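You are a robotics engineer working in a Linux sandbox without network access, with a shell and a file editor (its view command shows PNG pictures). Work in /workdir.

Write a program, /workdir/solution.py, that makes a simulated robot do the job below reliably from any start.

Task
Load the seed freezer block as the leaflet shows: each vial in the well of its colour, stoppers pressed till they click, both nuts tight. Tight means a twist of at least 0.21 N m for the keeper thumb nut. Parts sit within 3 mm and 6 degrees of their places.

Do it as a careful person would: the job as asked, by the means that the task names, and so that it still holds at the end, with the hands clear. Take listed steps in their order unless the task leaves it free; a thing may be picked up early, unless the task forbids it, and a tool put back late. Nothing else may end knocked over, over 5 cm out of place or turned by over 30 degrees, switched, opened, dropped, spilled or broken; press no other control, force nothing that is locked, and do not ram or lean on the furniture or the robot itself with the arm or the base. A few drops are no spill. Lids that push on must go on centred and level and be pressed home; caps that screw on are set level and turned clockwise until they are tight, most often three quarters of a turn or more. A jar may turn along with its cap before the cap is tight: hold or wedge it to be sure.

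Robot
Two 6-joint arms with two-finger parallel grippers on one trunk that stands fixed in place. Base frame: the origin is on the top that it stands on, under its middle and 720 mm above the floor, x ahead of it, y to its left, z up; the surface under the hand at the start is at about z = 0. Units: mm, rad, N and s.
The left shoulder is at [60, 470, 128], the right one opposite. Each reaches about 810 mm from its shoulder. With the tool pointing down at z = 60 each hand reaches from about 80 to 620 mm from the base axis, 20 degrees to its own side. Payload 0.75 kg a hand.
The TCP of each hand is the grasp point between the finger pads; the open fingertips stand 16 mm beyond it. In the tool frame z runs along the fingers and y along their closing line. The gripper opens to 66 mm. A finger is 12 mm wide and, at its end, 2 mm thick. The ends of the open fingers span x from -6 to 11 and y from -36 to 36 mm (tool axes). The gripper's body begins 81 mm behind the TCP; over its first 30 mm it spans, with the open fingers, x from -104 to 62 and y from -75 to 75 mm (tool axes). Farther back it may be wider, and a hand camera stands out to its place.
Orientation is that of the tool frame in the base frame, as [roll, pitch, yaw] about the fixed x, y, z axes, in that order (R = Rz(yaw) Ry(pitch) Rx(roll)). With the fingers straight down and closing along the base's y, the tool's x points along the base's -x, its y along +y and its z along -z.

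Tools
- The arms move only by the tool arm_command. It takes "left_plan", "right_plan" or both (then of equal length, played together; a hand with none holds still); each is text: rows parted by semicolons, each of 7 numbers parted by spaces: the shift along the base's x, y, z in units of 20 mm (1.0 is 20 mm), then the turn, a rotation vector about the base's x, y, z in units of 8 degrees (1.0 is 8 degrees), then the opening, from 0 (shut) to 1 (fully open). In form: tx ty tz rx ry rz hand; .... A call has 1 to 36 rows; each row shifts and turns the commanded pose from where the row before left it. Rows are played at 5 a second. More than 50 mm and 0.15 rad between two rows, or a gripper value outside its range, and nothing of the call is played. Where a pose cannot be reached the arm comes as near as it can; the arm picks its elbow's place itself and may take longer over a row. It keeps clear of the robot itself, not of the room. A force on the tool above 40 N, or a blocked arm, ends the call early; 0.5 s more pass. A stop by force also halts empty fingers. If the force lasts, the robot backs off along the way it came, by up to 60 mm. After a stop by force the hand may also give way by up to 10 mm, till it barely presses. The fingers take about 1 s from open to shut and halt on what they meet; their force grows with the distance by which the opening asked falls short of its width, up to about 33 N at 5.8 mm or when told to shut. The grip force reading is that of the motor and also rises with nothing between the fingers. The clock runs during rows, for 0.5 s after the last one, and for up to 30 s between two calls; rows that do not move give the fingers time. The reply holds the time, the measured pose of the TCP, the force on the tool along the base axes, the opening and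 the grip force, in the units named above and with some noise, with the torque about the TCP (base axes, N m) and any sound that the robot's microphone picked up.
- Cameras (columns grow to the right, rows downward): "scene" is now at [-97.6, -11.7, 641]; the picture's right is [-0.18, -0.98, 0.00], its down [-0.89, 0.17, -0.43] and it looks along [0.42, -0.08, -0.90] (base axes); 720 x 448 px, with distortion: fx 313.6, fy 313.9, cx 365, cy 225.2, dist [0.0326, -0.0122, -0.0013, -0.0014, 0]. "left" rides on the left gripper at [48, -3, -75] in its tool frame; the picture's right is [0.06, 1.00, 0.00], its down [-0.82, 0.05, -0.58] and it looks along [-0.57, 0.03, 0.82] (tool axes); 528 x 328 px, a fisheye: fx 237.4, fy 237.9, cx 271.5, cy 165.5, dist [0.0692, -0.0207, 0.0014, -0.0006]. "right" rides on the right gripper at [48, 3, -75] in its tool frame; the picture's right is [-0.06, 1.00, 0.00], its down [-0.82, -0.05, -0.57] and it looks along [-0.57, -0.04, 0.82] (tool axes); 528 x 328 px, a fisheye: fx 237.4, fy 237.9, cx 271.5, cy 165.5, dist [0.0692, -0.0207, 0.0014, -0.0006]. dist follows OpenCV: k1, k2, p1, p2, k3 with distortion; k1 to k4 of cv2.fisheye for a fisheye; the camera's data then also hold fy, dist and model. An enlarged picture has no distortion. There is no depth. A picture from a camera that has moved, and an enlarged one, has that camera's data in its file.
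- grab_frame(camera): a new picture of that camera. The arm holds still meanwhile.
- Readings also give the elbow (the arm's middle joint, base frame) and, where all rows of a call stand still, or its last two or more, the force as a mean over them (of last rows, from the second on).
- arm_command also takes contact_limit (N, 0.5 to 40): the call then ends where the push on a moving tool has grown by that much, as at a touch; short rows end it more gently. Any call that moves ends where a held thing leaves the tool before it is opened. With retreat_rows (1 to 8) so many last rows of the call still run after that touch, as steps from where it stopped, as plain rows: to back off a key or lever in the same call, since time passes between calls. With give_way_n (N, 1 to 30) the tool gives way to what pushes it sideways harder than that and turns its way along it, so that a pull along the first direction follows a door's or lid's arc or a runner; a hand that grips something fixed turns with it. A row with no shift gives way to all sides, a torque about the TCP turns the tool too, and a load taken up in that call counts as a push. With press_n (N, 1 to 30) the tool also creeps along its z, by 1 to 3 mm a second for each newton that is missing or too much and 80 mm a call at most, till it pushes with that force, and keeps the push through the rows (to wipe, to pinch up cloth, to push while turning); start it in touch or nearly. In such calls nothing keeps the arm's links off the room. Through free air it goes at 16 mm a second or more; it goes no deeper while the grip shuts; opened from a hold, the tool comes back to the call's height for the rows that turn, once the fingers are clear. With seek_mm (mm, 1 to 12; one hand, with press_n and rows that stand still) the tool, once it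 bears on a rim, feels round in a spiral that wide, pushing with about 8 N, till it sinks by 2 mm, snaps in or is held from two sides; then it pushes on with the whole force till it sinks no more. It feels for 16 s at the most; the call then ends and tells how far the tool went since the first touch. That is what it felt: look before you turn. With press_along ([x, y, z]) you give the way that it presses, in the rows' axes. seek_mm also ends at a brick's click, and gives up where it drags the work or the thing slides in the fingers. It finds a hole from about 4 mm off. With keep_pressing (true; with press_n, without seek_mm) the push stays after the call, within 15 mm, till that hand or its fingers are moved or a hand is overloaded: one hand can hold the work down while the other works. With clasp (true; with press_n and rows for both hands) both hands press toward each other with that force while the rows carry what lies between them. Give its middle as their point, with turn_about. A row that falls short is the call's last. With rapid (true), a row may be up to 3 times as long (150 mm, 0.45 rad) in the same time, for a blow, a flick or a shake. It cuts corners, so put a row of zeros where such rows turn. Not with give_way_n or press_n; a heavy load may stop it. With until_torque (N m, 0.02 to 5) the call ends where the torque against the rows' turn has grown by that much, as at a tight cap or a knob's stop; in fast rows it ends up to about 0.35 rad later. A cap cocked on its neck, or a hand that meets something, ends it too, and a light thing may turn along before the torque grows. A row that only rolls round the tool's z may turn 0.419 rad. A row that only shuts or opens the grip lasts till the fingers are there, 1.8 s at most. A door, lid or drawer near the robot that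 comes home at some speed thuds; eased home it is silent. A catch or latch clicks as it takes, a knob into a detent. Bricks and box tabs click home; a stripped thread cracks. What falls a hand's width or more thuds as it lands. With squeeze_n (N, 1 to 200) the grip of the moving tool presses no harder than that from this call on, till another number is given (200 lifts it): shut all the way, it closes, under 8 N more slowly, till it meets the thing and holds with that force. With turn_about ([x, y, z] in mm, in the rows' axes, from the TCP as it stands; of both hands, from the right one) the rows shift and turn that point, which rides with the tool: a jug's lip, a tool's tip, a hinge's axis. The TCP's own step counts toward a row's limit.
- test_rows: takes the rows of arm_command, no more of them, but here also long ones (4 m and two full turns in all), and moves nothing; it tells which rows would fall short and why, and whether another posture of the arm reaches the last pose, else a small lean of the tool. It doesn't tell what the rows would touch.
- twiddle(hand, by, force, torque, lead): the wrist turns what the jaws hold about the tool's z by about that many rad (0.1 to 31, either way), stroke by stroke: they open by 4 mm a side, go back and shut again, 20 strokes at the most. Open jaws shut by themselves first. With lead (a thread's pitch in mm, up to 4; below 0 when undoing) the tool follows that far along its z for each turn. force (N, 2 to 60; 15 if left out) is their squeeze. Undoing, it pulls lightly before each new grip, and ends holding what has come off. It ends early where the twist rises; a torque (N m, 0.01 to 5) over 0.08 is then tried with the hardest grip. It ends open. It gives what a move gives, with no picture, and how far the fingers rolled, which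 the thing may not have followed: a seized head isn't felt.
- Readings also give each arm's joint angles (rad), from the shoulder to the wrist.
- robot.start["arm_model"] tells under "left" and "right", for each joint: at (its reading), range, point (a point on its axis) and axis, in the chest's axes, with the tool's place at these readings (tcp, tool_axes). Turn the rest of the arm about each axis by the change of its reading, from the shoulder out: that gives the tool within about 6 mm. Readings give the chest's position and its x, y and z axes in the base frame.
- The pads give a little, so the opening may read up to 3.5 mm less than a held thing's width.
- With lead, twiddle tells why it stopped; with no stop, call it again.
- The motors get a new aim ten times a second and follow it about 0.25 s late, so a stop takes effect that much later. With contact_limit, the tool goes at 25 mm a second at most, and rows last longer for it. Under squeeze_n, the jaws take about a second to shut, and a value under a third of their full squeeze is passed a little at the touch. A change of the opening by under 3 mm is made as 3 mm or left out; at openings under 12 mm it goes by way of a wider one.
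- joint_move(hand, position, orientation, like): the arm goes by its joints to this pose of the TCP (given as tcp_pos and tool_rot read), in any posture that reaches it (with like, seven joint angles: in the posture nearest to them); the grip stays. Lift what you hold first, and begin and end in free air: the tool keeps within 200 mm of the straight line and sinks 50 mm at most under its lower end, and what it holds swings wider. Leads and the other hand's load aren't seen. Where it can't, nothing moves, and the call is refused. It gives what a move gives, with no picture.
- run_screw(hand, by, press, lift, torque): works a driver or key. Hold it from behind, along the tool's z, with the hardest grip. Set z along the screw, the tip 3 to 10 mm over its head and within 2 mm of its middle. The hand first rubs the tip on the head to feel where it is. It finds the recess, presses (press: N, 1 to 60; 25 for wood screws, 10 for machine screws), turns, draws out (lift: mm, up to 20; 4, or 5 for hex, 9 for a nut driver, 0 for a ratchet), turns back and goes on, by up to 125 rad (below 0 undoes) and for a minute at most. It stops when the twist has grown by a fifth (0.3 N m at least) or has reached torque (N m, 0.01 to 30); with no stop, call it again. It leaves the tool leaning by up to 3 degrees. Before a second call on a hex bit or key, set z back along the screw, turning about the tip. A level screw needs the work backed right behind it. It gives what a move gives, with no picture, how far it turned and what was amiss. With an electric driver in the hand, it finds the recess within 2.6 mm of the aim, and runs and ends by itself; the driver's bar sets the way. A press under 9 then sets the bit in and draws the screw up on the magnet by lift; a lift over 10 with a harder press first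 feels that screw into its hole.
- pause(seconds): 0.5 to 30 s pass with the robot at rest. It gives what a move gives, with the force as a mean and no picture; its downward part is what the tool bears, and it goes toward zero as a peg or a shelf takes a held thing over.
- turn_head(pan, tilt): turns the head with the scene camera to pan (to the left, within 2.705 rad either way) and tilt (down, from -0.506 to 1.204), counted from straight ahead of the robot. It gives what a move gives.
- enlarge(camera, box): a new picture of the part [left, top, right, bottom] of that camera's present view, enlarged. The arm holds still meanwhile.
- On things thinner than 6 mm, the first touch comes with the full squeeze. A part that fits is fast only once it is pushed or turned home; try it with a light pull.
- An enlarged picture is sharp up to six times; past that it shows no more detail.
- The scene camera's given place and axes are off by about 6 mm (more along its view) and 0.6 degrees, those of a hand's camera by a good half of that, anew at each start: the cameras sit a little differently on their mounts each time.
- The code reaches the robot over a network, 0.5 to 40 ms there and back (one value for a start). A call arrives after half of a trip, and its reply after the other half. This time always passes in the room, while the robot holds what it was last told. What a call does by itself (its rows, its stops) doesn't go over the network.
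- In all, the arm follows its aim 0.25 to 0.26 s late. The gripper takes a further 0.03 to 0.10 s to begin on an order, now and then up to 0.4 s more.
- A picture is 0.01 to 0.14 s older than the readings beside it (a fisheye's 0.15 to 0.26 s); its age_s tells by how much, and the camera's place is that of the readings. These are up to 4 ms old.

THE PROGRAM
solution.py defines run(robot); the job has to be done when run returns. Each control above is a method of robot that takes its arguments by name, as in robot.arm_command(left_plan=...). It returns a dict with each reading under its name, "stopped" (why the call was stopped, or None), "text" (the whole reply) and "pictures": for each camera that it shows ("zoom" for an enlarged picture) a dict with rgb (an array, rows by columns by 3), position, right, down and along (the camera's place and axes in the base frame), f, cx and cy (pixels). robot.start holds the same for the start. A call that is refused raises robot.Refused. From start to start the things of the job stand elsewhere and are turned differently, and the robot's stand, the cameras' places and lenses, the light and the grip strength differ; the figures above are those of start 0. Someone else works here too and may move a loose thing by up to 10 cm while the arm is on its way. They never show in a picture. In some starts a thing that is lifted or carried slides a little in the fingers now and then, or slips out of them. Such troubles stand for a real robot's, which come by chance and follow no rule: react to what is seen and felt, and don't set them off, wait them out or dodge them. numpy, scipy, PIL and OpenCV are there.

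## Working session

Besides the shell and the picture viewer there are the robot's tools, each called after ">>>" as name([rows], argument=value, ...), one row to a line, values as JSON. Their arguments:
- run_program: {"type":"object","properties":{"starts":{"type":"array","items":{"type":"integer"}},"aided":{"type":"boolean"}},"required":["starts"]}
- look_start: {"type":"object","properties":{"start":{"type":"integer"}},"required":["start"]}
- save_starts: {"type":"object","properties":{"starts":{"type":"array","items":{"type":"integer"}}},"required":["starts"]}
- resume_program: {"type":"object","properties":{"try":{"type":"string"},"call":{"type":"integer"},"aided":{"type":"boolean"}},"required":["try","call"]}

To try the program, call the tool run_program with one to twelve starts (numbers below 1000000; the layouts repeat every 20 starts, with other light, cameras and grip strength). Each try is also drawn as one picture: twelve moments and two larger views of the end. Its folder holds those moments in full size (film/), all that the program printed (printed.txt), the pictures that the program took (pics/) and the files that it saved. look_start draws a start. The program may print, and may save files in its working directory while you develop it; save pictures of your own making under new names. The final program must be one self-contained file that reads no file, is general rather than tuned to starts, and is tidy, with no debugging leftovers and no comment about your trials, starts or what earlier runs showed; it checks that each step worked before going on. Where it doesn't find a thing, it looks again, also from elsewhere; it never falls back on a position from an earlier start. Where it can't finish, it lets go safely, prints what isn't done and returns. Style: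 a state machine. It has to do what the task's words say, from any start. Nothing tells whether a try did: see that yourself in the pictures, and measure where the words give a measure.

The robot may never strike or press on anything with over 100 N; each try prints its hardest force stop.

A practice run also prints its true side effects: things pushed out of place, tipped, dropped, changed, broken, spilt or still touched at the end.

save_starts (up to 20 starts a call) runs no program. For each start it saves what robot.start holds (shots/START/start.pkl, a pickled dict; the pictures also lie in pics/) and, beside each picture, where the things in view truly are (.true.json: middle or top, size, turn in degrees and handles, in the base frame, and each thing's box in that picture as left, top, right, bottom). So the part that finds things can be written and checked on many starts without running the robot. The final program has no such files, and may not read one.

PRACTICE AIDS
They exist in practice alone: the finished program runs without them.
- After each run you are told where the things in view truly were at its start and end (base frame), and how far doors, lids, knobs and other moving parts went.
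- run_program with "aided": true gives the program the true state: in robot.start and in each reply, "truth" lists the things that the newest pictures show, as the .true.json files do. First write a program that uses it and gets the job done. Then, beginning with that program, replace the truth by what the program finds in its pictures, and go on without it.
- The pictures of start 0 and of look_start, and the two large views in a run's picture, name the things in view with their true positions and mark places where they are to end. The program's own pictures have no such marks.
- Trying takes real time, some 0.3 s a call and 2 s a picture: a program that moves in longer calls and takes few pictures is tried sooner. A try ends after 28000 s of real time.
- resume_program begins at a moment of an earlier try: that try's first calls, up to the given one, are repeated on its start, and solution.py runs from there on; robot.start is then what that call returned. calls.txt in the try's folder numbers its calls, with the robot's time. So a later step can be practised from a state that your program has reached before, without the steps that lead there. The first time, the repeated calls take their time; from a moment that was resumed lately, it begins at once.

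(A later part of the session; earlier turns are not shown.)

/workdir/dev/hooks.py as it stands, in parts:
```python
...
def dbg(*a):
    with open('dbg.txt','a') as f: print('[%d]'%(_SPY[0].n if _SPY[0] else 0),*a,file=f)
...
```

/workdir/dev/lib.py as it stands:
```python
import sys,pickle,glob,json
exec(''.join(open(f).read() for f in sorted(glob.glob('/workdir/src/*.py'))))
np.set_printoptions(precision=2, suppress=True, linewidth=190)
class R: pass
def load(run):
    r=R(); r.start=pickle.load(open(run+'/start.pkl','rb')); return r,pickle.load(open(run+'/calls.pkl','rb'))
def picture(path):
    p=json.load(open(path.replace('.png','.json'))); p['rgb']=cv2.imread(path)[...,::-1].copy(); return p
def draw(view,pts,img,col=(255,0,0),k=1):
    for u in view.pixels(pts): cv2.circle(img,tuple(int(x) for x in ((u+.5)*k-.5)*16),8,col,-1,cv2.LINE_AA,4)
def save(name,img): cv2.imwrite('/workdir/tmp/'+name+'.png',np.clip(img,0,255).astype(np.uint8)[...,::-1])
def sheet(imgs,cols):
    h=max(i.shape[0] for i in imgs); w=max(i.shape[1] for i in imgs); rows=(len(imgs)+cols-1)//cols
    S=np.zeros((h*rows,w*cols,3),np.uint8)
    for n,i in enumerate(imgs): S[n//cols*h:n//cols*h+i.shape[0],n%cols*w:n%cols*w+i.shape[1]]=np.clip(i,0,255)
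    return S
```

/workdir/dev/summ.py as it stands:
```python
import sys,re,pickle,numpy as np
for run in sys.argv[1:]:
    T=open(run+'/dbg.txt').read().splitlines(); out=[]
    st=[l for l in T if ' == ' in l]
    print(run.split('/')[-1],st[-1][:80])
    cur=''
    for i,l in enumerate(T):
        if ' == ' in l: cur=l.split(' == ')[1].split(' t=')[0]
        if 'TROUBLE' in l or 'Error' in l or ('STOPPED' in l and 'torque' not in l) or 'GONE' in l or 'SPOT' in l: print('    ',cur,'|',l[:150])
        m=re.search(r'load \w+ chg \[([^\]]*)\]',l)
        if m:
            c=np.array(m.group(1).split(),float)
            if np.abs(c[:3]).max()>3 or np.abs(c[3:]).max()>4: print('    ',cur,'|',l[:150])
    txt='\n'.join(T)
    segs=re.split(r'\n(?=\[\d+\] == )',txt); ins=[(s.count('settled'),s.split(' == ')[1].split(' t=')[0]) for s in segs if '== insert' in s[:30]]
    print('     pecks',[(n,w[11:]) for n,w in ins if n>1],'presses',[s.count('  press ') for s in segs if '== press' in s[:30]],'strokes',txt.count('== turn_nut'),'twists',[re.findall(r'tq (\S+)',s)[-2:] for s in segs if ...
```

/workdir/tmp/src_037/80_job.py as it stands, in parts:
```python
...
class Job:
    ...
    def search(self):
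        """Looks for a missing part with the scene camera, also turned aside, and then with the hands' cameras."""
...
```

```bash
cd /workdir; python3 dev/summ.py runs/039_* | cut -c1-210 | grep -v "load stopper"; n=$(grep -n "isn't on its seat" runs/039_start66/dbg.txt | head -1 | cut -d: -f1); sed -n "$((n-22)),$((n+7))p" runs/039_start66/dbg.txt | cut -c1-200
```

```text
039_start50 [795] == finish  t=1280 cpu 62 real 1409
     choose the red vial | [174]   plan left 3.2 tilt 0.00 [ 96.64 268.85  30.91] SPOT [198. -12.]
     pecks [(2, 'purple vial')] presses [1, 1, 0, 2, 2, 0, 2] strokes 16 twists [['0.44', '0.39'], ['0.38', '0.48']]
039_start52 [830] == finish  t=1306 cpu 64 real 1477
     choose the second nut | [668]   plan left 6.6 tilt 0.42 [539.87  53.98   7.49] SPOT [198.  12.]
     insert the second nut | [714]   load nut chg [-1.71 -0.15  0.68 -1.01 10.28] grip pt [ 2.66 -0.51  9.36] lean 10.1 z 109.8 0.99 137 w 25.9
     pecks [(2, 'second nut')] presses [2, 0, 0, 2, 0, 2, 0] strokes 16 twists [['0.41', '0.42'], ['0.45', '0.47']]
039_start58 [814] == finish  t=1294 cpu 66 real 1422
     insert the purple vial | [78]   load vial chg [-3.06  0.17  0.1   0.29  4.14] grip pt [ 1.66 -0.1   5.77] lean 3.4 z 11.0 0.73 98 w 22.6
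     approach the blue vial's stopper | [420] TROUBLE the right arm finds no free way
     choose the second nut | [676]   plan left 3.8 tilt -0.15 [202.8  460.67   7.41] SPOT [270.  12.]
     pecks [] presses [2, 2, 0, 2, 3, 2, 2] strokes 16 twists [['0.40', '0.51'], ['0.43', '0.54']]
039_start60 [763] == finish  t=1249 cpu 62 real 1347
     insert the keeper plate | [499]   load plate chg [-3.73  0.   -0.37  0.14  0.61] grip pt [3.94 0.06 8.6 ] lean 0.8 z 112.2 0.88 135 w 13.2
     choose the first nut | [509]   plan left 3.5 tilt 0.15 [561.89 250.45   7.34] SPOT [150. -36.]
     pecks [] presses [0, 1, 0, 0, 0, 1, 0] strokes 16 twists [['0.42', '0.38'], ['0.43', '0.51']]
039_start64 [1136] == finish  t=1684 cpu 80 real 1837
     choose the keeper plate | [675]   plan left 13.1 tilt 0.52 [550.81  50.85   7.38] SPOT [198. -12.]
     choose the keeper plate | [695]   plan right 6.0 tilt 0.00 [ 560.06 -352.11   11.04] SPOT [ 198. -108.]
     carry the keeper plate | [710]   load plate chg [-0.09 -0.01 -6.49 -0.07  0.06] grip pt [ 3.11 -0.13 14.94] lean 0.6 z 121.4 0.90 139 w 13.3
     grasp the first nut | [746] TROUBLE the nut isn't where it was
     pecks [(11, "red vial's stopper"), (5, "green vial's stopper")] presses [3, 1, 3, 2, 2, 2, 2] strokes 30 twists [[], ['0.38', '0.42'], ['0.38', '0.41']]
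039_start66 [452] == give_up the yellow vial t=540 cpu 62 real 599
     insert the cartridge | [169]   load cartridge chg [ 4.33 -0.57  0.29 -0.78 -4.88] grip pt [ 2.12 -0.17  4.69] lean 4.5 z 40.3 0.85 111 w 22.4
     release the cartridge | [181] STOPPED arm_command stopped in row 3 (left hand): the force on the tool passed its limit at 40 N (the readings are from after the stop); the com
     release the cartridge | [181] TROUBLE the left arm was stopped by a force
     check the yellow vial | [262] TROUBLE the yellow vial isn't on its seat
     search the yellow vial | [358] TROUBLE no yellow vial is to be seen
     search the yellow vial | [452] TROUBLE no yellow vial is to be seen
     pecks [(2, 'cartridge')] presses [] strokes 0 twists []
039_start67 [814] == finish  t=1300 cpu 65 real 1447
     choose the cartridge | [142]   plan left 4.1 tilt 0.00 [186.2  237.8   36.18] SPOT [198.  12.]
     approach the orange vial's stopper | [331]   scan 9 -> 8  GONE nut[466. 396.]
     grasp the green vial's stopper | [479] TROUBLE the stopper isn't where it was
     choose the second nut | [680]   plan left 3.8 tilt 0.00 [462.53 395.67   7.46] SPOT [198.  12.]
     pecks [] presses [0, 2, 2, 0, 0, 0, 3] strokes 16 twists [['0.40', '0.42'], ['0.38', '0.44']]
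039_start68 [759] == finish  t=1211 cpu 59 real 1345
     pecks [] presses [0, 2, 3, 3, 2, 2, 0] strokes 16 twists [['0.46', '0.47'], ['0.44', '0.41']]
039_start70 [812] == finish  t=1306 cpu 63 real 1418
     choose the red vial | [178]   plan left 3.2 tilt 0.00 [ 98.48 270.12  30.94] SPOT [198. -12.]
     approach the keeper plate | [531]   scan 3 -> 2  GONE nut[291.  -3.]
     carry the keeper plate | [541]   load plate chg [-0.49  0.07 -6.35 -0.39  1.37] grip pt [ 4.13  0.04 13.48] lean 1.9 z 119.9 0.70 122 w 13.2
     choose the first nut | [552]   plan left 3.2 tilt 0.00 [409.3  212.44   7.33] SPOT [198. -12.]
     pecks [(2, 'purple vial')] presses [0, 3, 2, 2, 0, 0, 1] strokes 16 twists [['0.42', '0.43'], ['0.41', '0.42']]
039_start71 [853] == finish  t=1352 cpu 67 real 1518
     approach the green vial | [256]   scan 11 -> 10  GONE plate[ 598. -435.]
     grasp the purple vial's stopper | [286] TROUBLE the stopper isn't where it was
     carry the keeper plate | [568]   load plate chg [ 3.68 -0.09 -6.51  0.07  0.06] grip pt [ 0.13  0.07 14.7 ] lean 0.6 z 123.4 0.81 137 w 13.4
     insert the keeper plate | [581]   load plate chg [-3.56  0.04 -0.12 -0.02  0.81] grip pt [ 3.64  0.12 13.75] lean 1.4 z 108.2 0.88 148 w 13.4
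     choose the second nut | [722]   plan left 4.2 tilt 0.30 [524.96 143.92   7.45] SPOT [198.  12.]
     pecks [(3, "green vial's stopper"), (2, 'keeper plate'), (2, 'first nut')] presses [0, 0, 2, 0, 2, 0, 0] strokes 16 twists [['0.38', '0.38'], ['0.43', '0.39']]
039_start77 [803] == finish  t=1250 cpu 64 real 1412
     approach the keeper plate | [526]   scan 3 -> 2  GONE nut[521. 339.]
     grasp the keeper plate | [533]   load plate chg [ 0.05 -0.13 -3.57  0.01  0.37] grip pt [ 3.93 -0.14 12.23] lean 0.8 z 116.2 0.85 145 w 13.4
     pecks [] presses [1, 3, 2, 2, 3, 3, 0] strokes 16 twists [['0.51', '0.51'], ['0.40', '0.45']]
039_start79 [729] == finish  t=1197 cpu 60 real 1351
     press the pink vial's stopper | [342] STOPPED arm_command stopped in row 3 (left hand): the force on the tool passed its limit at 40 N (the readings are from after the stop); the com
     pecks [] presses [3, 2, 4, 0, 1, 1, 0] strokes 16 twists [['0.40', '0.43'], ['0.44', '0.51']]
[235]   find blue vial off [-0.18 -0.25  0.08 -0.  ] at [363.77 -14.41  10.08] 0.81 100 truth [358. -11.  41.] 0 
[235] == choose the yellow vial t=314 cpu 28 real 334
[235]   plan left 2.6 tilt 0.42 [481.38 196.57  31.03] 
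[235] == approach the yellow vial t=314 cpu 28 real 334
[238]   scan 12 -> 12  
[238] == grasp the yellow vial t=320 cpu 28 real 337
[240]   find yellow vial off [ 0.3  -0.1  -0.61  0.  ] at [481.35 196.64  -0.59] 0.90 113 truth [475. 200.  31.] 0 
[244]   settled [ 0.6  -0.15 -0.1 ] q [-0.58  0.55  1.56  0.05  0.64 -0.17]
[245]   find yellow vial off [ 0.4  -0.32 -0.28  0.  ] at [481.74 196.31  -0.86] 0.96 129 truth [475. 200.  31.] 0 
[248]   load vial chg [-0.11 -0.36  0.09 -0.33 -0.04] grip pt [ 2.85 -0.1   6.39] lean 0.3 z 121.9 0.83 111 w 22.4
[248] == carry the yellow vial t=330 cpu 29 real 348
[250]   load vial chg [-0.07  0.21 -1.05  0.32 -0.23] grip pt [ 3.51 -0.15  7.25] lean 1.1 z 129.0 0.78 105 w 22.4
[250] == insert the yellow vial t=333 cpu 29 real 351
[252]   block left 4 [-0.34 -0.58  0.54 -0.06  0.06  0.07] 0.96 280
[253]   load vial chg [ 0.12 -0.16 -0.08 -0.2   0.03] grip pt [ 3.42 -0.15  7.37] lean 0.7 z 42.7 0.75 100 w 22.4
[256]   settled [-0.18  0.14 -1.  ] q [-1.03  0.88  0.87 -0.07  1.01  0.12]
[257]   push -0.5 2 miss [-0.77  1.   -3.61] load [362.18 -59.36  24.43] F [5.0, -9.3, -4.5] tq -0.01 q6 0.13 
[258]   push -1.5 5 miss [-0.5   0.96  0.51] load [362.22 -59.29  10.05] F [2.8, -3.7, 10.4] tq 0.02 q6 0.14 
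[259]   load vial chg [ 2.35  0.2  -0.06  0.2  -2.39] grip pt [ 3.06 -0.1   7.64] lean 2.2 z 10.0 0.51 61 w 22.4
[259] == release the yellow vial t=342 cpu 29 real 363
[261] == check the yellow vial t=345 cpu 29 real 364
[262]   find yellow vial off [-0.12  0.15 -0.07 -0.  ] at [363.07 -60.15   9.93] 0.60 75 truth [358. -57.  41.] 0 NONE
[262] TROUBLE the yellow vial isn't on its seat
[262] == recover the yellow vial t=345 cpu 30 real 366
[275]   scan 11 -> 11  
[275] == choose the yellow vial t=354 cpu 32 real 380
[275] == search the yellow vial t=354 cpu 32 real 380
[286]   scan 11 -> 11  
[297]   scan 11 -> 11  
[308]   scan 11 -> 11 plate[ 434. -447.] d5 e1; stopper[ 553. -162.] d4 e8; stopper[ 127. -256.] d4 e243; stopper[ 374. -267.] d4 e6; stopper[ 518. -254.] d5 e7 
```

```bash
cd /workdir && python3 dev/show.py 400 3 runs/039_start66/v_0262_find.pkl runs/039_start66/v_0259_load.pkl runs/039_start66/v_0235_find.pkl runs/039_start66/v_0253_load.pkl runs/039_start66/v_0250_load.pkl runs/039_start66/v_0245_find.pkl; python3 - <<'E'
import re,glob,collections,numpy as np
np.set_printoptions(precision=2,suppress=True,linewidth=200)
D=collections.defaultdict(list)
for f in glob.glob('/workdir/runs/03[79]_*/dbg.txt'):
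    st=''
    for l in open(f):
        if ' == ' in l: st=l.split(' == ')[1].split()[0]
        m=re.search(r'  find (.*?) off \[.*?\] at \[.*?\] (\S+) (\d+)',l)
        if m: D[('find',st,m.group(1).split()[-1] if 'yellow' not in m.group(1) else 'yellow')].append((float(m.group(2)),int(m.group(3))))
        m=re.search(r'  load (\w+) chg.* z (\S+) (\S+) (\d+) w',l)
        if m: D[('load',st,m.group(1))].append((float(m.group(3)),int(m.group(4))))
        m=re.search(r'  block \w+ (\d+) \[.*\] (\S+) (\d+)',l)
        if m: D[('block',st,'')].append((float(m.group(2)),int(m.group(3))))
        m=re.search(r'  stud \[.*\] (\S+) (\d+)',l)
        if m: D[('stud',st,'')].append((float(m.group(1)),int(m.group(2))))
for k in sorted(D):
    v=np.array(D[k]); print(k,len(v),np.sort(v[:,0])[:5],np.median(v[:,0]),np.sort(v[:,1])[:3],np.median(v[:,1]))
E
```

```text
('block', 'calibrate', '') 384 [0.91 0.91 0.92 0.92 0.95] 1.0 [152. 172. 182.] 359.0
('block', 'insert', '') 398 [0.26 0.7  0.71 0.71 0.74] 0.92 [ 63. 122. 137.] 262.0
('block', 'sight_studs', '') 21 [0.75 0.76 0.77 0.79 0.81] 0.91 [199. 203. 205.] 244.0
('find', 'check', 'cartridge') 24 [0.75 0.84 0.85 0.85 0.86] 0.92 [69. 77. 78.] 84.0
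('find', 'check', 'nut') 43 [0.89 0.9  0.91 0.92 0.93] 0.96 [122. 123. 124.] 130.0
('find', 'check', 'plate') 21 [0.76 0.8  0.8  0.82 0.86] 0.91 [120. 133. 140.] 154.0
('find', 'check', 'stopper') 153 [0.84 0.84 0.84 0.85 0.86] 0.93 [124. 124. 130.] 159.0
('find', 'check', 'vial') 143 [0.65 0.66 0.67 0.69 0.69] 0.81 [68. 68. 69.] 95.0
('find', 'check', 'yellow') 24 [0.6  0.69 0.7  0.71 0.74] 0.83 [62. 63. 75.] 96.5
('find', 'grasp', 'cartridge') 52 [0.66 0.81 0.85 0.86 0.87] 0.97 [ 86. 100. 105.] 125.5
('find', 'grasp', 'nut') 105 [0.19 0.82 0.85 0.87 0.87] 0.96 [ 27. 105. 111.] 131.0
('find', 'grasp', 'plate') 50 [0.74 0.75 0.79 0.82 0.83] 0.93 [121. 127. 135.] 159.0
('find', 'grasp', 'stopper') 324 [0.   0.01 0.01 0.09 0.15] 0.94 [0. 1. 2.] 161.0
('find', 'grasp', 'vial') 297 [0.77 0.77 0.79 0.8  0.8 ] 0.93 [73. 84. 90.] 113.0
('find', 'grasp', 'yellow') 48 [0.77 0.81 0.84 0.9  0.91] 0.95 [66. 70. 92.] 115.5
('find', 'regrip', 'nut') 751 [0.87 0.87 0.87 0.88 0.89] 0.98 [117. 118. 119.] 134.0
('load', 'carry', 'cartridge') 25 [0.82 0.82 0.85 0.86 0.87] 0.89 [107. 107. 111.] 116.0
('load', 'carry', 'nut') 51 [0.82 0.89 0.91 0.94 0.95] 0.98 [ 98. 117. 125.] 134.0
('load', 'carry', 'plate') 24 [0.6  0.61 0.64 0.7  0.72] 0.795 [103. 107. 108.] 129.5
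('load', 'carry', 'stopper') 155 [0.66 0.68 0.71 0.72 0.73] 0.8 [104. 105. 109.] 137.0
('load', 'carry', 'vial') 171 [0.72 0.73 0.76 0.77 0.77] 0.83 [70. 77. 89.] 106.0
('load', 'give_up', 'stopper') 1 [0.84] 0.84 [138.] 138.0
('load', 'grasp', 'cartridge') 25 [0.77 0.79 0.82 0.84 0.85] 0.91 [100. 103. 106.] 117.0
('load', 'grasp', 'nut') 51 [0.91 0.92 0.94 0.95 0.95] 0.98 [115. 121. 130.] 134.0
('load', 'grasp', 'plate') 24 [0.61 0.64 0.7  0.71 0.71] 0.77 [103. 112. 114.] 126.0
('load', 'grasp', 'stopper') 154 [0.68 0.69 0.7  0.7  0.71] 0.795 [ 97. 102. 112.] 136.0
('load', 'grasp', 'vial') 171 [0.71 0.72 0.74 0.74 0.74] 0.84 [65. 84. 87.] 106.0
('load', 'insert', 'cartridge') 50 [0.8  0.82 0.82 0.85 0.85] 0.89 [74. 75. 78.] 108.5
('load', 'insert', 'nut') 87 [0.83 0.91 0.93 0.94 0.95] 0.99 [ 94. 100. 128.] 135.0
('load', 'insert', 'plate') 43 [0.64 0.65 0.66 0.69 0.71] 0.8 [106. 108. 109.] 126.0
('load', 'insert', 'stopper') 353 [0.65 0.67 0.71 0.71 0.72] 0.93 [104. 108. 118.] 154.0
('load', 'insert', 'vial') 339 [0.51 0.53 0.56 0.57 0.57] 0.8 [58. 58. 61.] 96.0
('load', 'recover', 'stopper') 8 [0.8  0.83 0.84 0.84 0.85] 0.845 [126. 133. 133.] 136.0
('stud', 'insert', '') 45 [0.62 0.71 0.72 0.74 0.75] 0.88 [50. 57. 60.] 78.0
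```

View /workdir/tmp/a.png

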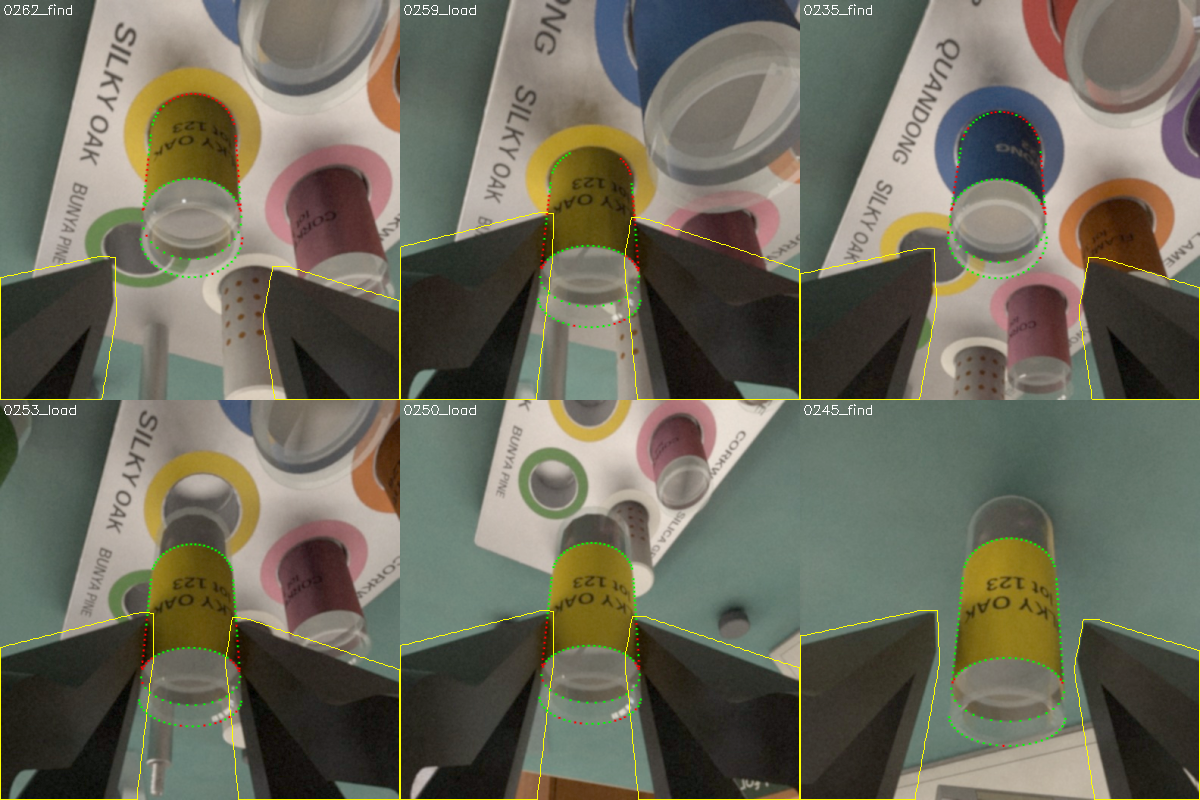

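```bash
cd /workdir && awk -F'[][]' '$2>=160 && $2<=186' runs/039_start66/dbg.txt | cut -c1-190; echo; awk '/== insert the red vial.s stopper/{f=1} /== check the red vial.s stopper/{f=0} f' runs/039_start64/dbg.txt | grep -v "push -0.5\|push -1.5\|push -3.5" | cut -c1-170 | head -60;  awk -F'[][]' '$2>=414 && $2<=436' runs/039_start58/dbg.txt | cut -c1-190
```

```text
[161]   settled [ 0.42  1.46 -1.24] q [-1.01  1.05  0.6  -0.05  0.94 -0.02]
[162]   push -0.5 2 miss [1.59 1.25 4.18] load [ 413.59 -107.02   31.14] F [2.7, -3.0, 6.1] tq 0.03 q6 -0.02 
[163]   push -1.5 3 miss [2.08 0.26 5.92] load [ 414.37 -108.52   31.39] F [-3.9, 7.7, 6.4] tq -0.08 q6 -0.02 
[164]   push -3.5 3 miss [2.08 0.26 6.42] load [ 414.37 -108.52   31.39] F [-2.6, 5.4, 9.8] tq -0.07 q6 -0.02 
[165]   push -4.0 4 miss [ 2.06 -0.74  8.45] load [ 414.63 -109.83   30.93] F [7.8, -12.8, 18.4] tq -0.10 q6 -0.02 
[167]   block left 4 [ 4.09  0.97  0.08 -0.11  0.04  0.72] 0.26 63
[168]   block left 25 [ 0.24 -0.09  0.1  -0.12  0.23 -0.03] 0.91 210
[169]   load cartridge chg [ 4.33 -0.57  0.29 -0.78 -4.88] grip pt [ 2.12 -0.17  4.69] lean 4.5 z 40.3 0.85 111 w 22.4
[174]   settled [-0.44  0.55 -3.75] q [-1.01  1.16  0.37 -0.02  1.14 -0.04]
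[175]   push -0.5 1 miss [-0.53  1.32 -2.06] load [ 410.73 -107.14   25.22] F [-9.7, 12.4, -7.5] tq 0.02 q6 -0.03 
[176]   push -1.5 6 miss [-0.61  1.13  2.67] load [ 410.8  -107.55   11.45] F [-5.6, 11.3, 3.5] tq -0.01 q6 -0.03 
[177]   push -3.5 1 miss [-0.62  0.92  2.58] load [ 410.94 -107.8    11.36] F [12.2, -17.6, 15.6] tq 0.02 q6 -0.04 
[178]   push -6.0 1 miss [-0.52  1.02  2.58] load [ 411.04 -107.7    11.36] F [9.8, -18.0, 18.6] tq -0.02 q6 -0.04 
[179]   load cartridge chg [ 1.19 -0.1  -0.06 -0.16 -1.16] grip pt [ 2.07 -0.12  4.8 ] lean 1.0 z 11.3 0.85 78 w 22.4
[179] == release the cartridge t=245 cpu 24 real 265
[181] STOPPED arm_command stopped in row 3 (left hand): the force on the tool passed its limit at 40 N (the readings are from after the stop); the commanded pose is now the measured one
[181] TROUBLE the left arm was stopped by a force
[181] == recover the cartridge t=247 cpu 24 real 267
[184] == check the cartridge t=252 cpu 24 real 270
[185]   find cartridge off [-2.37 -1.75  0.79 -0.  ] at [ 409.67 -106.23   10.79] 0.95 84 truth [ 406. -104.   46.] 0 
[185] == choose the red vial t=252 cpu 24 real 271
[185]   plan left 0.4 tilt 0.15 [268.33 384.59  30.99] 
[185] == approach the red vial t=252 cpu 25 real 272

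[389] == insert the red vial's stopper t=526 cpu 38 real 540
[391]   block right 4 [-0.31 -0.25  0.04 -0.09 -0.11  0.15] 0.92 161
[392]   load stopper chg [ 0.62 -0.32 -0.22 -0.33 -0.2 ] grip pt [ 2.88 -0.06  4.49] lean 0.9 z 89.1 0.90 157 w 23.4
[397]   settled [-3.64  2.03 -2.7 ] q [ 0.96  0.97  0.82  0.07  0.61 -0.14]
[401]   push -4.0 4 miss [-4.44  4.69  7.64] load [445.18  93.83  72.6 ] F [2.7, 8.0, 16.5] tq -0.03 q6 -0.17 
[403]   block right 4 [ 0.11  0.01  0.39  0.12 -0.15  0.02] 0.92 152
[404]   load stopper chg [-0.4   0.12  0.15  0.33  0.13] grip pt [ 3.06 -0.02  4.13] lean 1.3 z 78.4 0.92 160 w 23.9
[409]   settled [ 0.05  0.18 -0.42] q [ 0.96  0.97  0.8   0.09  0.63 -0.17]
[413]   push -4.0 4 miss [2.14 1.35 7.07] load [451.94  90.76  72.23] F [-6.4, -6.3, 11.7] tq 0.05 q6 -0.18 
[415]   block right 4 [-0.21 -0.29  0.3  -0.08 -0.16 -0.11] 0.92 151
[416]   load stopper chg [ 0.02 -0.05  0.01 -0.29 -0.18] grip pt [ 3.07 -0.    4.1 ] lean 0.9 z 82.6 0.89 154 w 23.9
[421]   settled [ 0.83 -0.36  0.96] q [ 0.95  0.97  0.8   0.1   0.63 -0.19]
[425]   push -4.0 3 miss [-0.35  2.13  6.95] load [447.72  91.76  72.1 ] F [7.5, 10.7, 13.9] tq -0.09 q6 -0.19 
[427]   block right 4 [ 0.26  0.4   0.35  0.14 -0.19  0.21] 0.84 137
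[428]   load stopper chg [ 0.32 -0.28 -0.09  0.27 -0.23] grip pt [ 2.94 -0.35  4.35] lean 0.4 z 80.5 0.93 162 w 23.9
[433]   settled [ 0.51 -0.36 -1.59] q [ 0.95  0.98  0.78  0.09  0.65 -0.18]
[437]   push -4.0 4 miss [-0.    0.83  7.21] load [451.49  89.99  72.29] F [-3.1, -3.6, 11.8] tq 0.03 q6 -0.19 
[439]   block right 4 [-0.06 -0.17  0.7   0.04 -0.18 -0.11] 0.93 163
[440]   load stopper chg [-0.3   0.29  0.13 -0.3  -0.1 ] grip pt [3.09 0.01 4.03] lean 0.5 z 80.9 0.87 151 w 23.9
[441]   settled [-0.32  0.22  1.28] q [ 0.95  0.97  0.79  0.1   0.65 -0.19]
[445]   push -4.0 3 miss [0.08 0.72 5.62] load [449.55  88.32  71.09] F [-2.1, -1.7, 8.4] tq 0.07 q6 -0.22 
[447]   block right 4 [-0.05 -0.34  1.01  0.07 -0.13 -0.02] 0.91 171
[448]   load stopper chg [ 0.09 -0.07 -0.03 -0.12 -0.04] grip pt [ 3.05 -0.03  4.11] lean 0.2 z 86.6 0.91 158 w 23.9
[453]   settled [ 0.36 -0.03  0.28] q [ 0.95  0.99  0.76  0.12  0.66 -0.22]
[457]   push -4.0 3 miss [1.34 1.76 6.88] load [451.44  93.4   72.71] F [-9.0, -13.2, 9.4] tq -0.07 q6 -0.23 
[459]   block right 4 [-0.06  0.41  0.58  0.12 -0.13  0.02] 0.94 148
[460]   load stopper chg [ 0.05 -0.03 -0.   -0.17 -0.1 ] grip pt [ 3.03 -0.01  4.13] lean 0.6 z 76.9 0.90 155 w 23.9
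[465]   settled [ 1.17 -0.8  -0.98] q [ 0.95  0.98  0.78  0.12  0.66 -0.22]
[469]   push -4.0 4 miss [1.47 3.51 6.98] load [451.33  93.06  72.36] F [1.8, 3.2, 12.9] tq 0.07 q6 -0.25 
[471]   block right 4 [ 0.   -0.27  0.24 -0.06 -0.19  0.06] 0.95 159
[472]   load stopper chg [ 0.09 -0.02 -0.01  0.04 -0.08] grip pt [ 2.99 -0.04  4.18] lean 0.3 z 81.4 0.90 156 w 23.9
[477]   settled [-1.28 -0.24 -2.59] q [ 0.94  0.99  0.77  0.16  0.68 -0.27]
[481]   push -4.0 4 miss [2.05 2.21 7.33] load [451.99  91.87  72.38] F [9.7, 10.1, 16.4] tq -0.09 q6 -0.26 
[483]   block right 4 [-0.11  0.27  0.23  0.1  -0.1  -0.13] 0.92 145
[484]   load stopper chg [ 0.06 -0.27 -0.    0.13 -0.27] grip pt [ 2.99 -0.35  4.18] lean 0.2 z 78.7 0.91 159 w 23.9
[486]   settled [-0.37  0.35  0.04] q [ 0.95  0.97  0.8   0.13  0.66 -0.24]
[490]   push -4.0 3 miss [-0.18 -0.57  6.28] load [446.77  86.4   71.35] F [-7.3, -11.1, 7.7] tq 0.08 q6 -0.26 
[492]   block right 4 [ 0.17 -0.06  0.5   0.06 -0.1  -0.01] 0.92 179
[493]   load stopper chg [-0.19  0.38  0.06 -0.1   0.08] grip pt [3.08 0.06 4.02] lean 0.1 z 92.1 0.92 159 w 23.9
[497]   settled [-0.15  0.21 -1.37] q [ 0.94  1.    0.74  0.15  0.69 -0.26]
[501]   push -4.0 4 miss [2.71 1.64 7.21] load [455.29  93.14  72.56] F [5.6, 6.8, 15.4] tq -0.02 q6 -0.27 
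[503]   block right 4 [-0.05 -0.23  0.47  0.11 -0.15  0.07] 0.94 149
[504]   load stopper chg [ 0.24 -0.34 -0.07  0.22 -0.1 ] grip pt [ 2.96 -0.33  4.22] lean 0.5 z 78.3 0.92 160 w 23.9
[509]   settled [-0.68 -0.4  -0.77] q [ 0.94  0.98  0.78  0.15  0.67 -0.27]
[515]   push -6.0 1 miss [-0.05 -0.34  1.93] load [449.6   89.13  65.68] F [11.4, 14.4, 17.3] tq -0.06 q6 -0.27 
[516]   load stopper chg [ 1.43  0.11 -0.46 -0.2   0.55] grip pt [ 2.1  -0.17  5.6 ] lean 0.7 z 65.2 0.86 127 w 23.9
[516] == press the red vial's stopper t=652 cpu 43 real 712
[517]   press 6 F [10.0, 14.4, 14.7] at [449.75  89.65  65.23] 
[518]   press 10 F [8.7, 11.6, 20.5] at [449.5   88.83  64.13] snap
[519]   push 0.0 1 miss [ 0.2 -0.2  0.2] load [449.68  88.64  64.33] F [-3.5, -4.4, 0.7] tq 0.08 q6 -0.27 snap
[519] == release the red vial's stopper t=656 cpu 43 real 717
[414]   press 6 F [1.3, 8.3, 12.3] at [120.65  39.51  65.3 ] 
[415]   press 10 F [1.4, 9.5, 22.9] at [120.48  39.51  63.94] snap
[416]   push 0.0 1 miss [0.  0.1 0.1] load [120.48  39.61  64.04] F [0.1, 5.0, 6.6] tq -0.00 q6 -0.78 snap
[416] == release the red vial's stopper t=546 cpu 38 real 558
[418] == check the red vial's stopper t=548 cpu 38 real 560
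[419]   find stopper off [-0.98  0.23 -0.08  0.  ] at [120.73  39.9   64.42] 0.92 160 truth [167.  42.  74.] 0 
[419] == choose the blue vial's stopper t=548 cpu 39 real 561
[419]   plan right 0.8 tilt 0.00 [  66.87 -303.75    9.67] 
[419] == approach the blue vial's stopper t=548 cpu 39 real 561
[420] TROUBLE the right arm finds no free way
[420] == recover the blue vial's stopper t=550 cpu 39 real 563
[432]   scan 6 -> 6  
[432] == choose the blue vial's stopper t=559 cpu 42 real 577
[432]   plan right 1.0 tilt 0.15 [379.83 -39.42   9.54] 
[432] == approach the blue vial's stopper t=559 cpu 42 real 577
[434]   scan 6 -> 6  
[434] == grasp the blue vial's stopper t=567 cpu 42 real 582
[436]   find stopper off [ 0.12 -0.53  0.3   0.  ] at [378.35 -39.69   0.22] 0.97 170 truth [379. -40.  10.] 0 
```

```bash
cd /workdir && wc -l src/*.py && cat src/00_head.py src/10_kin.py
```

```text
  197 src/00_head.py
   72 src/10_kin.py
  107 src/20_view.py
   26 src/25_head.py
  258 src/30_edges.py
  180 src/40_arm.py
   54 src/45_calib.py
  137 src/50_world.py
  227 src/55_scan.py
  286 src/60_plan.py
  183 src/70_hand.py
  408 src/80_job.py
 2135 total
"""Loads the seed freezer block in the order of its leaflet.

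The scene camera finds the things. Each arm calibrates itself on the coloured
rings of the block, and its hand camera then guides every grasp and every fit.
A state machine (class Job) moves one part at a time and checks it in place.

Units are mm, rad, N and s. A pose is a 4 x 4 matrix in the base frame.
"""
from contextlib import contextmanager, suppress
from copy import copy
from dataclasses import dataclass
from functools import partial
from itertools import islice

import cv2
import numpy as np
from scipy import ndimage
from scipy.spatial.transform import Rotation

# ---------------------------------------------------------------- the parts

BLOCK_HALF = np.array([127.0, 58.0])
BLOCK_TOP = 30.0
WELL_FLOOR = 10.0
RING_RADIUS = 19.5
# In the order of the leaflet; the white well takes the cartridge.
WELLS = {"purple": (-69, 24), "orange": (-23, 24), "pink": (23, 24), "white": (69, 24),
         "red": (-69, -24), "blue": (-23, -24), "yellow": (23, -24), "green": (69, -24)}
COLOURS = [colour for colour in WELLS if colour != "white"]
STUDS = ((-112.0, 0.0), (112.0, 0.0))
STUD_SHOULDER = 84.5
STUD_TOP = 99.5
VIAL_HEIGHT = 62.0
LABEL_SPAN = (19.4, 55.4)
PLATE_HALF = np.array([127.0, 39.0])
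PLATE_THICKNESS = 5.0
HANDLE_HALF = np.array([35.0, 7.0])
RACK_HALF = np.array([87.0, 50.0])
RACK_TOP = 20.0
RACK_FLOOR = 6.0
LEAFLET_HALF = np.array([212.0, 155.0])
LEAFLET_LEAN = 0.28

# Round parts as stacks of cylinders: (radius, lower end, upper end).
SHAPES = {"vial": ((12.0, 0.0, VIAL_HEIGHT),),
          "cartridge": ((12.0, 0.0, 72.5),),
          "stopper": ((8.8, 0.0, 8.9), (12.7, 8.9, 19.0)),
          "nut": ((8.0, 0.0, 5.0), (14.0, 5.0, 15.0))}
CAPS = ("stopper", "nut")       # which look alike from afar
HEIGHTS = {"plate": 23.0, **{kind: shape[-1][2] for kind, shape in SHAPES.items()}}


@dataclass(frozen=True, eq=False)
class Step:
    """A part and its seat on the block."""
    kind: str
    colour: str
    place: tuple        # in the block's axes
    height: float       # of the part's underside when it has been set in
    entry: float        # the height at which it begins to go in
    words: str

    @property
    def name(self):
        return f"{self.colour} {self.kind}" if self.colour else self.kind

    @property
    def seat(self):
        return pose((*self.place, self.height))

    @property
    def home(self):
        """The part's pose in the end; a nut has then run down its stud."""
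        return pose((*self.place, NUT_SEATED if self.kind == "nut" else self.height))


NUT_SEATED = STUD_SHOULDER + PLATE_THICKNESS
STEPS = ([Step("vial", colour, well, WELL_FLOOR, BLOCK_TOP, f"the {colour} vial") if colour in COLOURS
          else Step("cartridge", None, well, WELL_FLOOR, BLOCK_TOP, "the cartridge") for colour, well in WELLS.items()]
         + [Step("stopper", None, WELLS[colour], 64.5, WELL_FLOOR + VIAL_HEIGHT, f"the {colour} vial's stopper")
            for colour in COLOURS]
         + [Step("plate", None, (0, 0), STUD_SHOULDER, STUD_TOP, "the keeper plate")]
         + [Step("nut", None, stud, 94.7, STUD_TOP, f"the {which} nut") for which, stud in zip(("first", "second"), STUDS)])

# Colours as the logarithms of red and of blue against green, in a light that gives the table this colour.
TABLE_COLOUR = np.array([76.0, 100.0, 90.0])
GREY = np.array([0.03, -0.06])
TINTS = {"purple": (0.34, 0.46), "orange": (0.61, -0.9), "pink": (0.47, 0.06), "red": (1.06, -0.18),
         "blue": (-0.35, 0.38), "yellow": (0.21, -1.3), "green": (-0.37, -0.65)}
WOOD = (0.24, -0.5)

UP = np.array([0.0, 0.0, 1.0])


class Trouble(Exception):
    """A step went wrong in a way that a fresh look and a new attempt may mend."""


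# ---------------------------------------------------------------- geometry

def turn(vector):
    """Rotation matrices from rotation vectors."""
    return Rotation.from_rotvec(vector).as_matrix()


def turn_vector(matrix):
    return Rotation.from_matrix(matrix).as_rotvec()


def about(axis, angle):
    """Rotation matrices about the x (0), y (1) or z (2) axis, for any array of angles."""
    angle = np.asarray(angle, float)
    i, j = (axis + 1) % 3, (axis + 2) % 3
    matrix = np.zeros(angle.shape + (3, 3))
    matrix[..., axis, axis] = 1
    matrix[..., i, i] = matrix[..., j, j] = np.cos(angle)
    matrix[..., j, i] = np.sin(angle)
    matrix[..., i, j] = -np.sin(angle)
    return matrix


def pose(position=(0, 0, 0), rotation=np.eye(3)):
    position, rotation = np.asarray(position, float), np.asarray(rotation, float)
    matrix = np.zeros(np.broadcast_shapes(position.shape[:-1], rotation.shape[:-2]) + (4, 4))
    matrix[..., :3, :3] = rotation
    matrix[..., :3, 3] = position
    matrix[..., 3, 3] = 1
    return matrix


def flat_pose(x, y, yaw=0.0, z=0.0):
    return pose((x, y, z), about(2, yaw))


def small_pose(six):
    """The pose of a shift followed by a rotation vector."""
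    return pose(six[..., :3], turn(six[..., 3:]))


def pose_vector(matrix):
    return np.concatenate([matrix[..., :3, 3], turn_vector(matrix[..., :3, :3])], -1)


def inverse(matrix):
    return np.linalg.inv(matrix)


def carry(matrix, points):
    """Points of a body in the frame that its pose is given in."""
    return np.asarray(points, float) @ np.swapaxes(matrix[..., :3, :3], -1, -2) + (
        matrix[..., None, :3, 3] if matrix.ndim > 2 else matrix[:3, 3])


def shifted(matrix, shift):
    return pose(matrix[..., :3, 3] + shift, matrix[..., :3, :3])


def unit(vectors):
    return vectors / (np.linalg.norm(vectors, axis=-1, keepdims=True) + 1e-12)


def wrap(angle):
    return (angle + np.pi) % (2 * np.pi) - np.pi


def yaw_of(matrix):
    return np.arctan2(matrix[1, 0], matrix[0, 0])


def lean_of(matrix):
    """The angle between a body's axis and the vertical."""
    return np.arccos(np.clip(matrix[2, 2], -1, 1))


def levelled(where):
    return flat_pose(where[0, 3], where[1, 3], yaw_of(where), where[2, 3])


def apart(one, other):
    """How far two poses are apart, seen from above."""
    return np.linalg.norm((one - other)[:2, 3])


def tool_rotation(yaw, tilt):
    """Fingers down, then tilted about their closing line to point along the heading yaw."""
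    return about(2, yaw) @ about(1, np.pi - np.asarray(tilt, float))


def line(start, end, step=10.0):
    """Poses along the straight way from one pose (left out) to another."""
    shift = end[:3, 3] - start[:3, 3]
    spin = turn_vector(end[:3, :3] @ start[:3, :3].T)
    count = max(1, int(np.ceil(max(np.linalg.norm(shift), 200 * np.linalg.norm(spin)) / step)))
    share = np.arange(1, count + 1)[:, None] / count
    return pose(start[:3, 3] + share * shift, turn(share * spin) @ start[:3, :3])


# ---------------------------------------------------------------- kinematics

class Kinematics:
    """An arm with the joints waist, shoulder, elbow, forearm roll, wrist pitch and wrist roll.

    The shoulder's angle counts from the vertical, and the elbow's from the stretched arm.
    """

    LOWEST = np.array([-2.2, -1.55, 0.45, -1.4, 0.3, -2.85])
    HIGHEST = np.array([2.2, 1.36, 2.8, 1.4, 2.12, 2.85])

    def __init__(self, model, chest):
        points = np.array(model["point"], float)
        self.shoulder = points[1] + [0, 0, chest[2]]
        self.upper = np.linalg.norm(points[3] - points[1])
        self.fore = np.linalg.norm(points[5] - points[3])
        self.hand = np.linalg.norm(np.array(model["tcp"]) - points[5])

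    def links(self, q):
        """The places of the elbow and the wrist, and the pose of the tool."""
        a, b, c, d, e, f = np.moveaxis(np.asarray(q, float), -1, 0)
        waist = about(2, a)
        forearm = waist @ about(1, b + c)
        elbow = self.shoulder + self.upper * (waist @ about(1, b))[..., 2]
        wrist = elbow + self.fore * forearm[..., 2]
        tool = forearm @ about(2, d) @ about(1, e) @ about(2, f)
        return elbow, wrist, pose(wrist + self.hand * tool[..., 2], tool)

    def tool(self, q):
        return self.links(q)[2]

    def joints(self, tool):
        """Joint angles for tool poses; a pose too far away gives a stretched elbow."""
        rotation = tool[..., :3, :3]
        x, y, z = np.moveaxis(tool[..., :3, 3] - self.hand * rotation[..., 2] - self.shoulder, -1, 0)
        a, out = np.arctan2(y, x), np.hypot(x, y)
        bend = (out ** 2 + z ** 2 - self.upper ** 2 - self.fore ** 2) / (2 * self.upper * self.fore)
        c = np.arccos(np.clip(bend, -1, 1))
        b = np.arctan2(out, z) - np.arctan2(self.fore * np.sin(c), self.upper + self.fore * np.cos(c))
        rest = np.swapaxes(about(2, a) @ about(1, b + c), -1, -2) @ rotation
        return np.stack([a, b, c, np.arctan2(rest[..., 1, 2], rest[..., 0, 2]),
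                         np.arccos(np.clip(rest[..., 2, 2], -1, 1)),
                         np.arctan2(rest[..., 2, 1], -rest[..., 2, 0])], -1)

    def slack(self, q):
        """How far the joints are from the ends of their working range."""
        return np.minimum(q - self.LOWEST, self.HIGHEST - q).min(-1)

    def axes(self, q):
        """The direction of each joint's axis and a point on it."""
        q = np.asarray(q, float)
        elbow, wrist, tool = self.links(q)
        waist = about(2, q[..., 0])
        forearm = waist @ about(1, q[..., 1] + q[..., 2])
        shoulder = np.broadcast_to(self.shoulder, wrist.shape)
        directions = [waist[..., 2], waist[..., 1], waist[..., 1], forearm[..., 2],
                      (forearm @ about(2, q[..., 3]))[..., 1], tool[..., :3, 2]]
        return np.stack(directions, -2), np.stack([shoulder, shoulder, elbow, wrist, wrist, wrist], -2)

    def torques(self, q, point, force):
        """The joint torques (N m) of a force at a point of the tool."""
        directions, points = self.axes(q)
        return (np.cross(point[..., None, :] - points, force) * directions).sum(-1) / 1000

    def weight_torques(self, q):
        elbow, wrist, tool = self.links(q)
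        hand = tool[..., :3, 3] + tool[..., :3, :3] @ np.array([-15.0, 0.0, -110.0])
        return (self.torques(q, hand, -9 * UP)
                + self.torques(q, (elbow + wrist) / 2, -9 * UP) * [0, 1, 1, 0, 0, 0]
                + self.torques(q, (elbow + self.shoulder) / 2, -8 * UP) * [0, 1, 0, 0, 0, 0])
```

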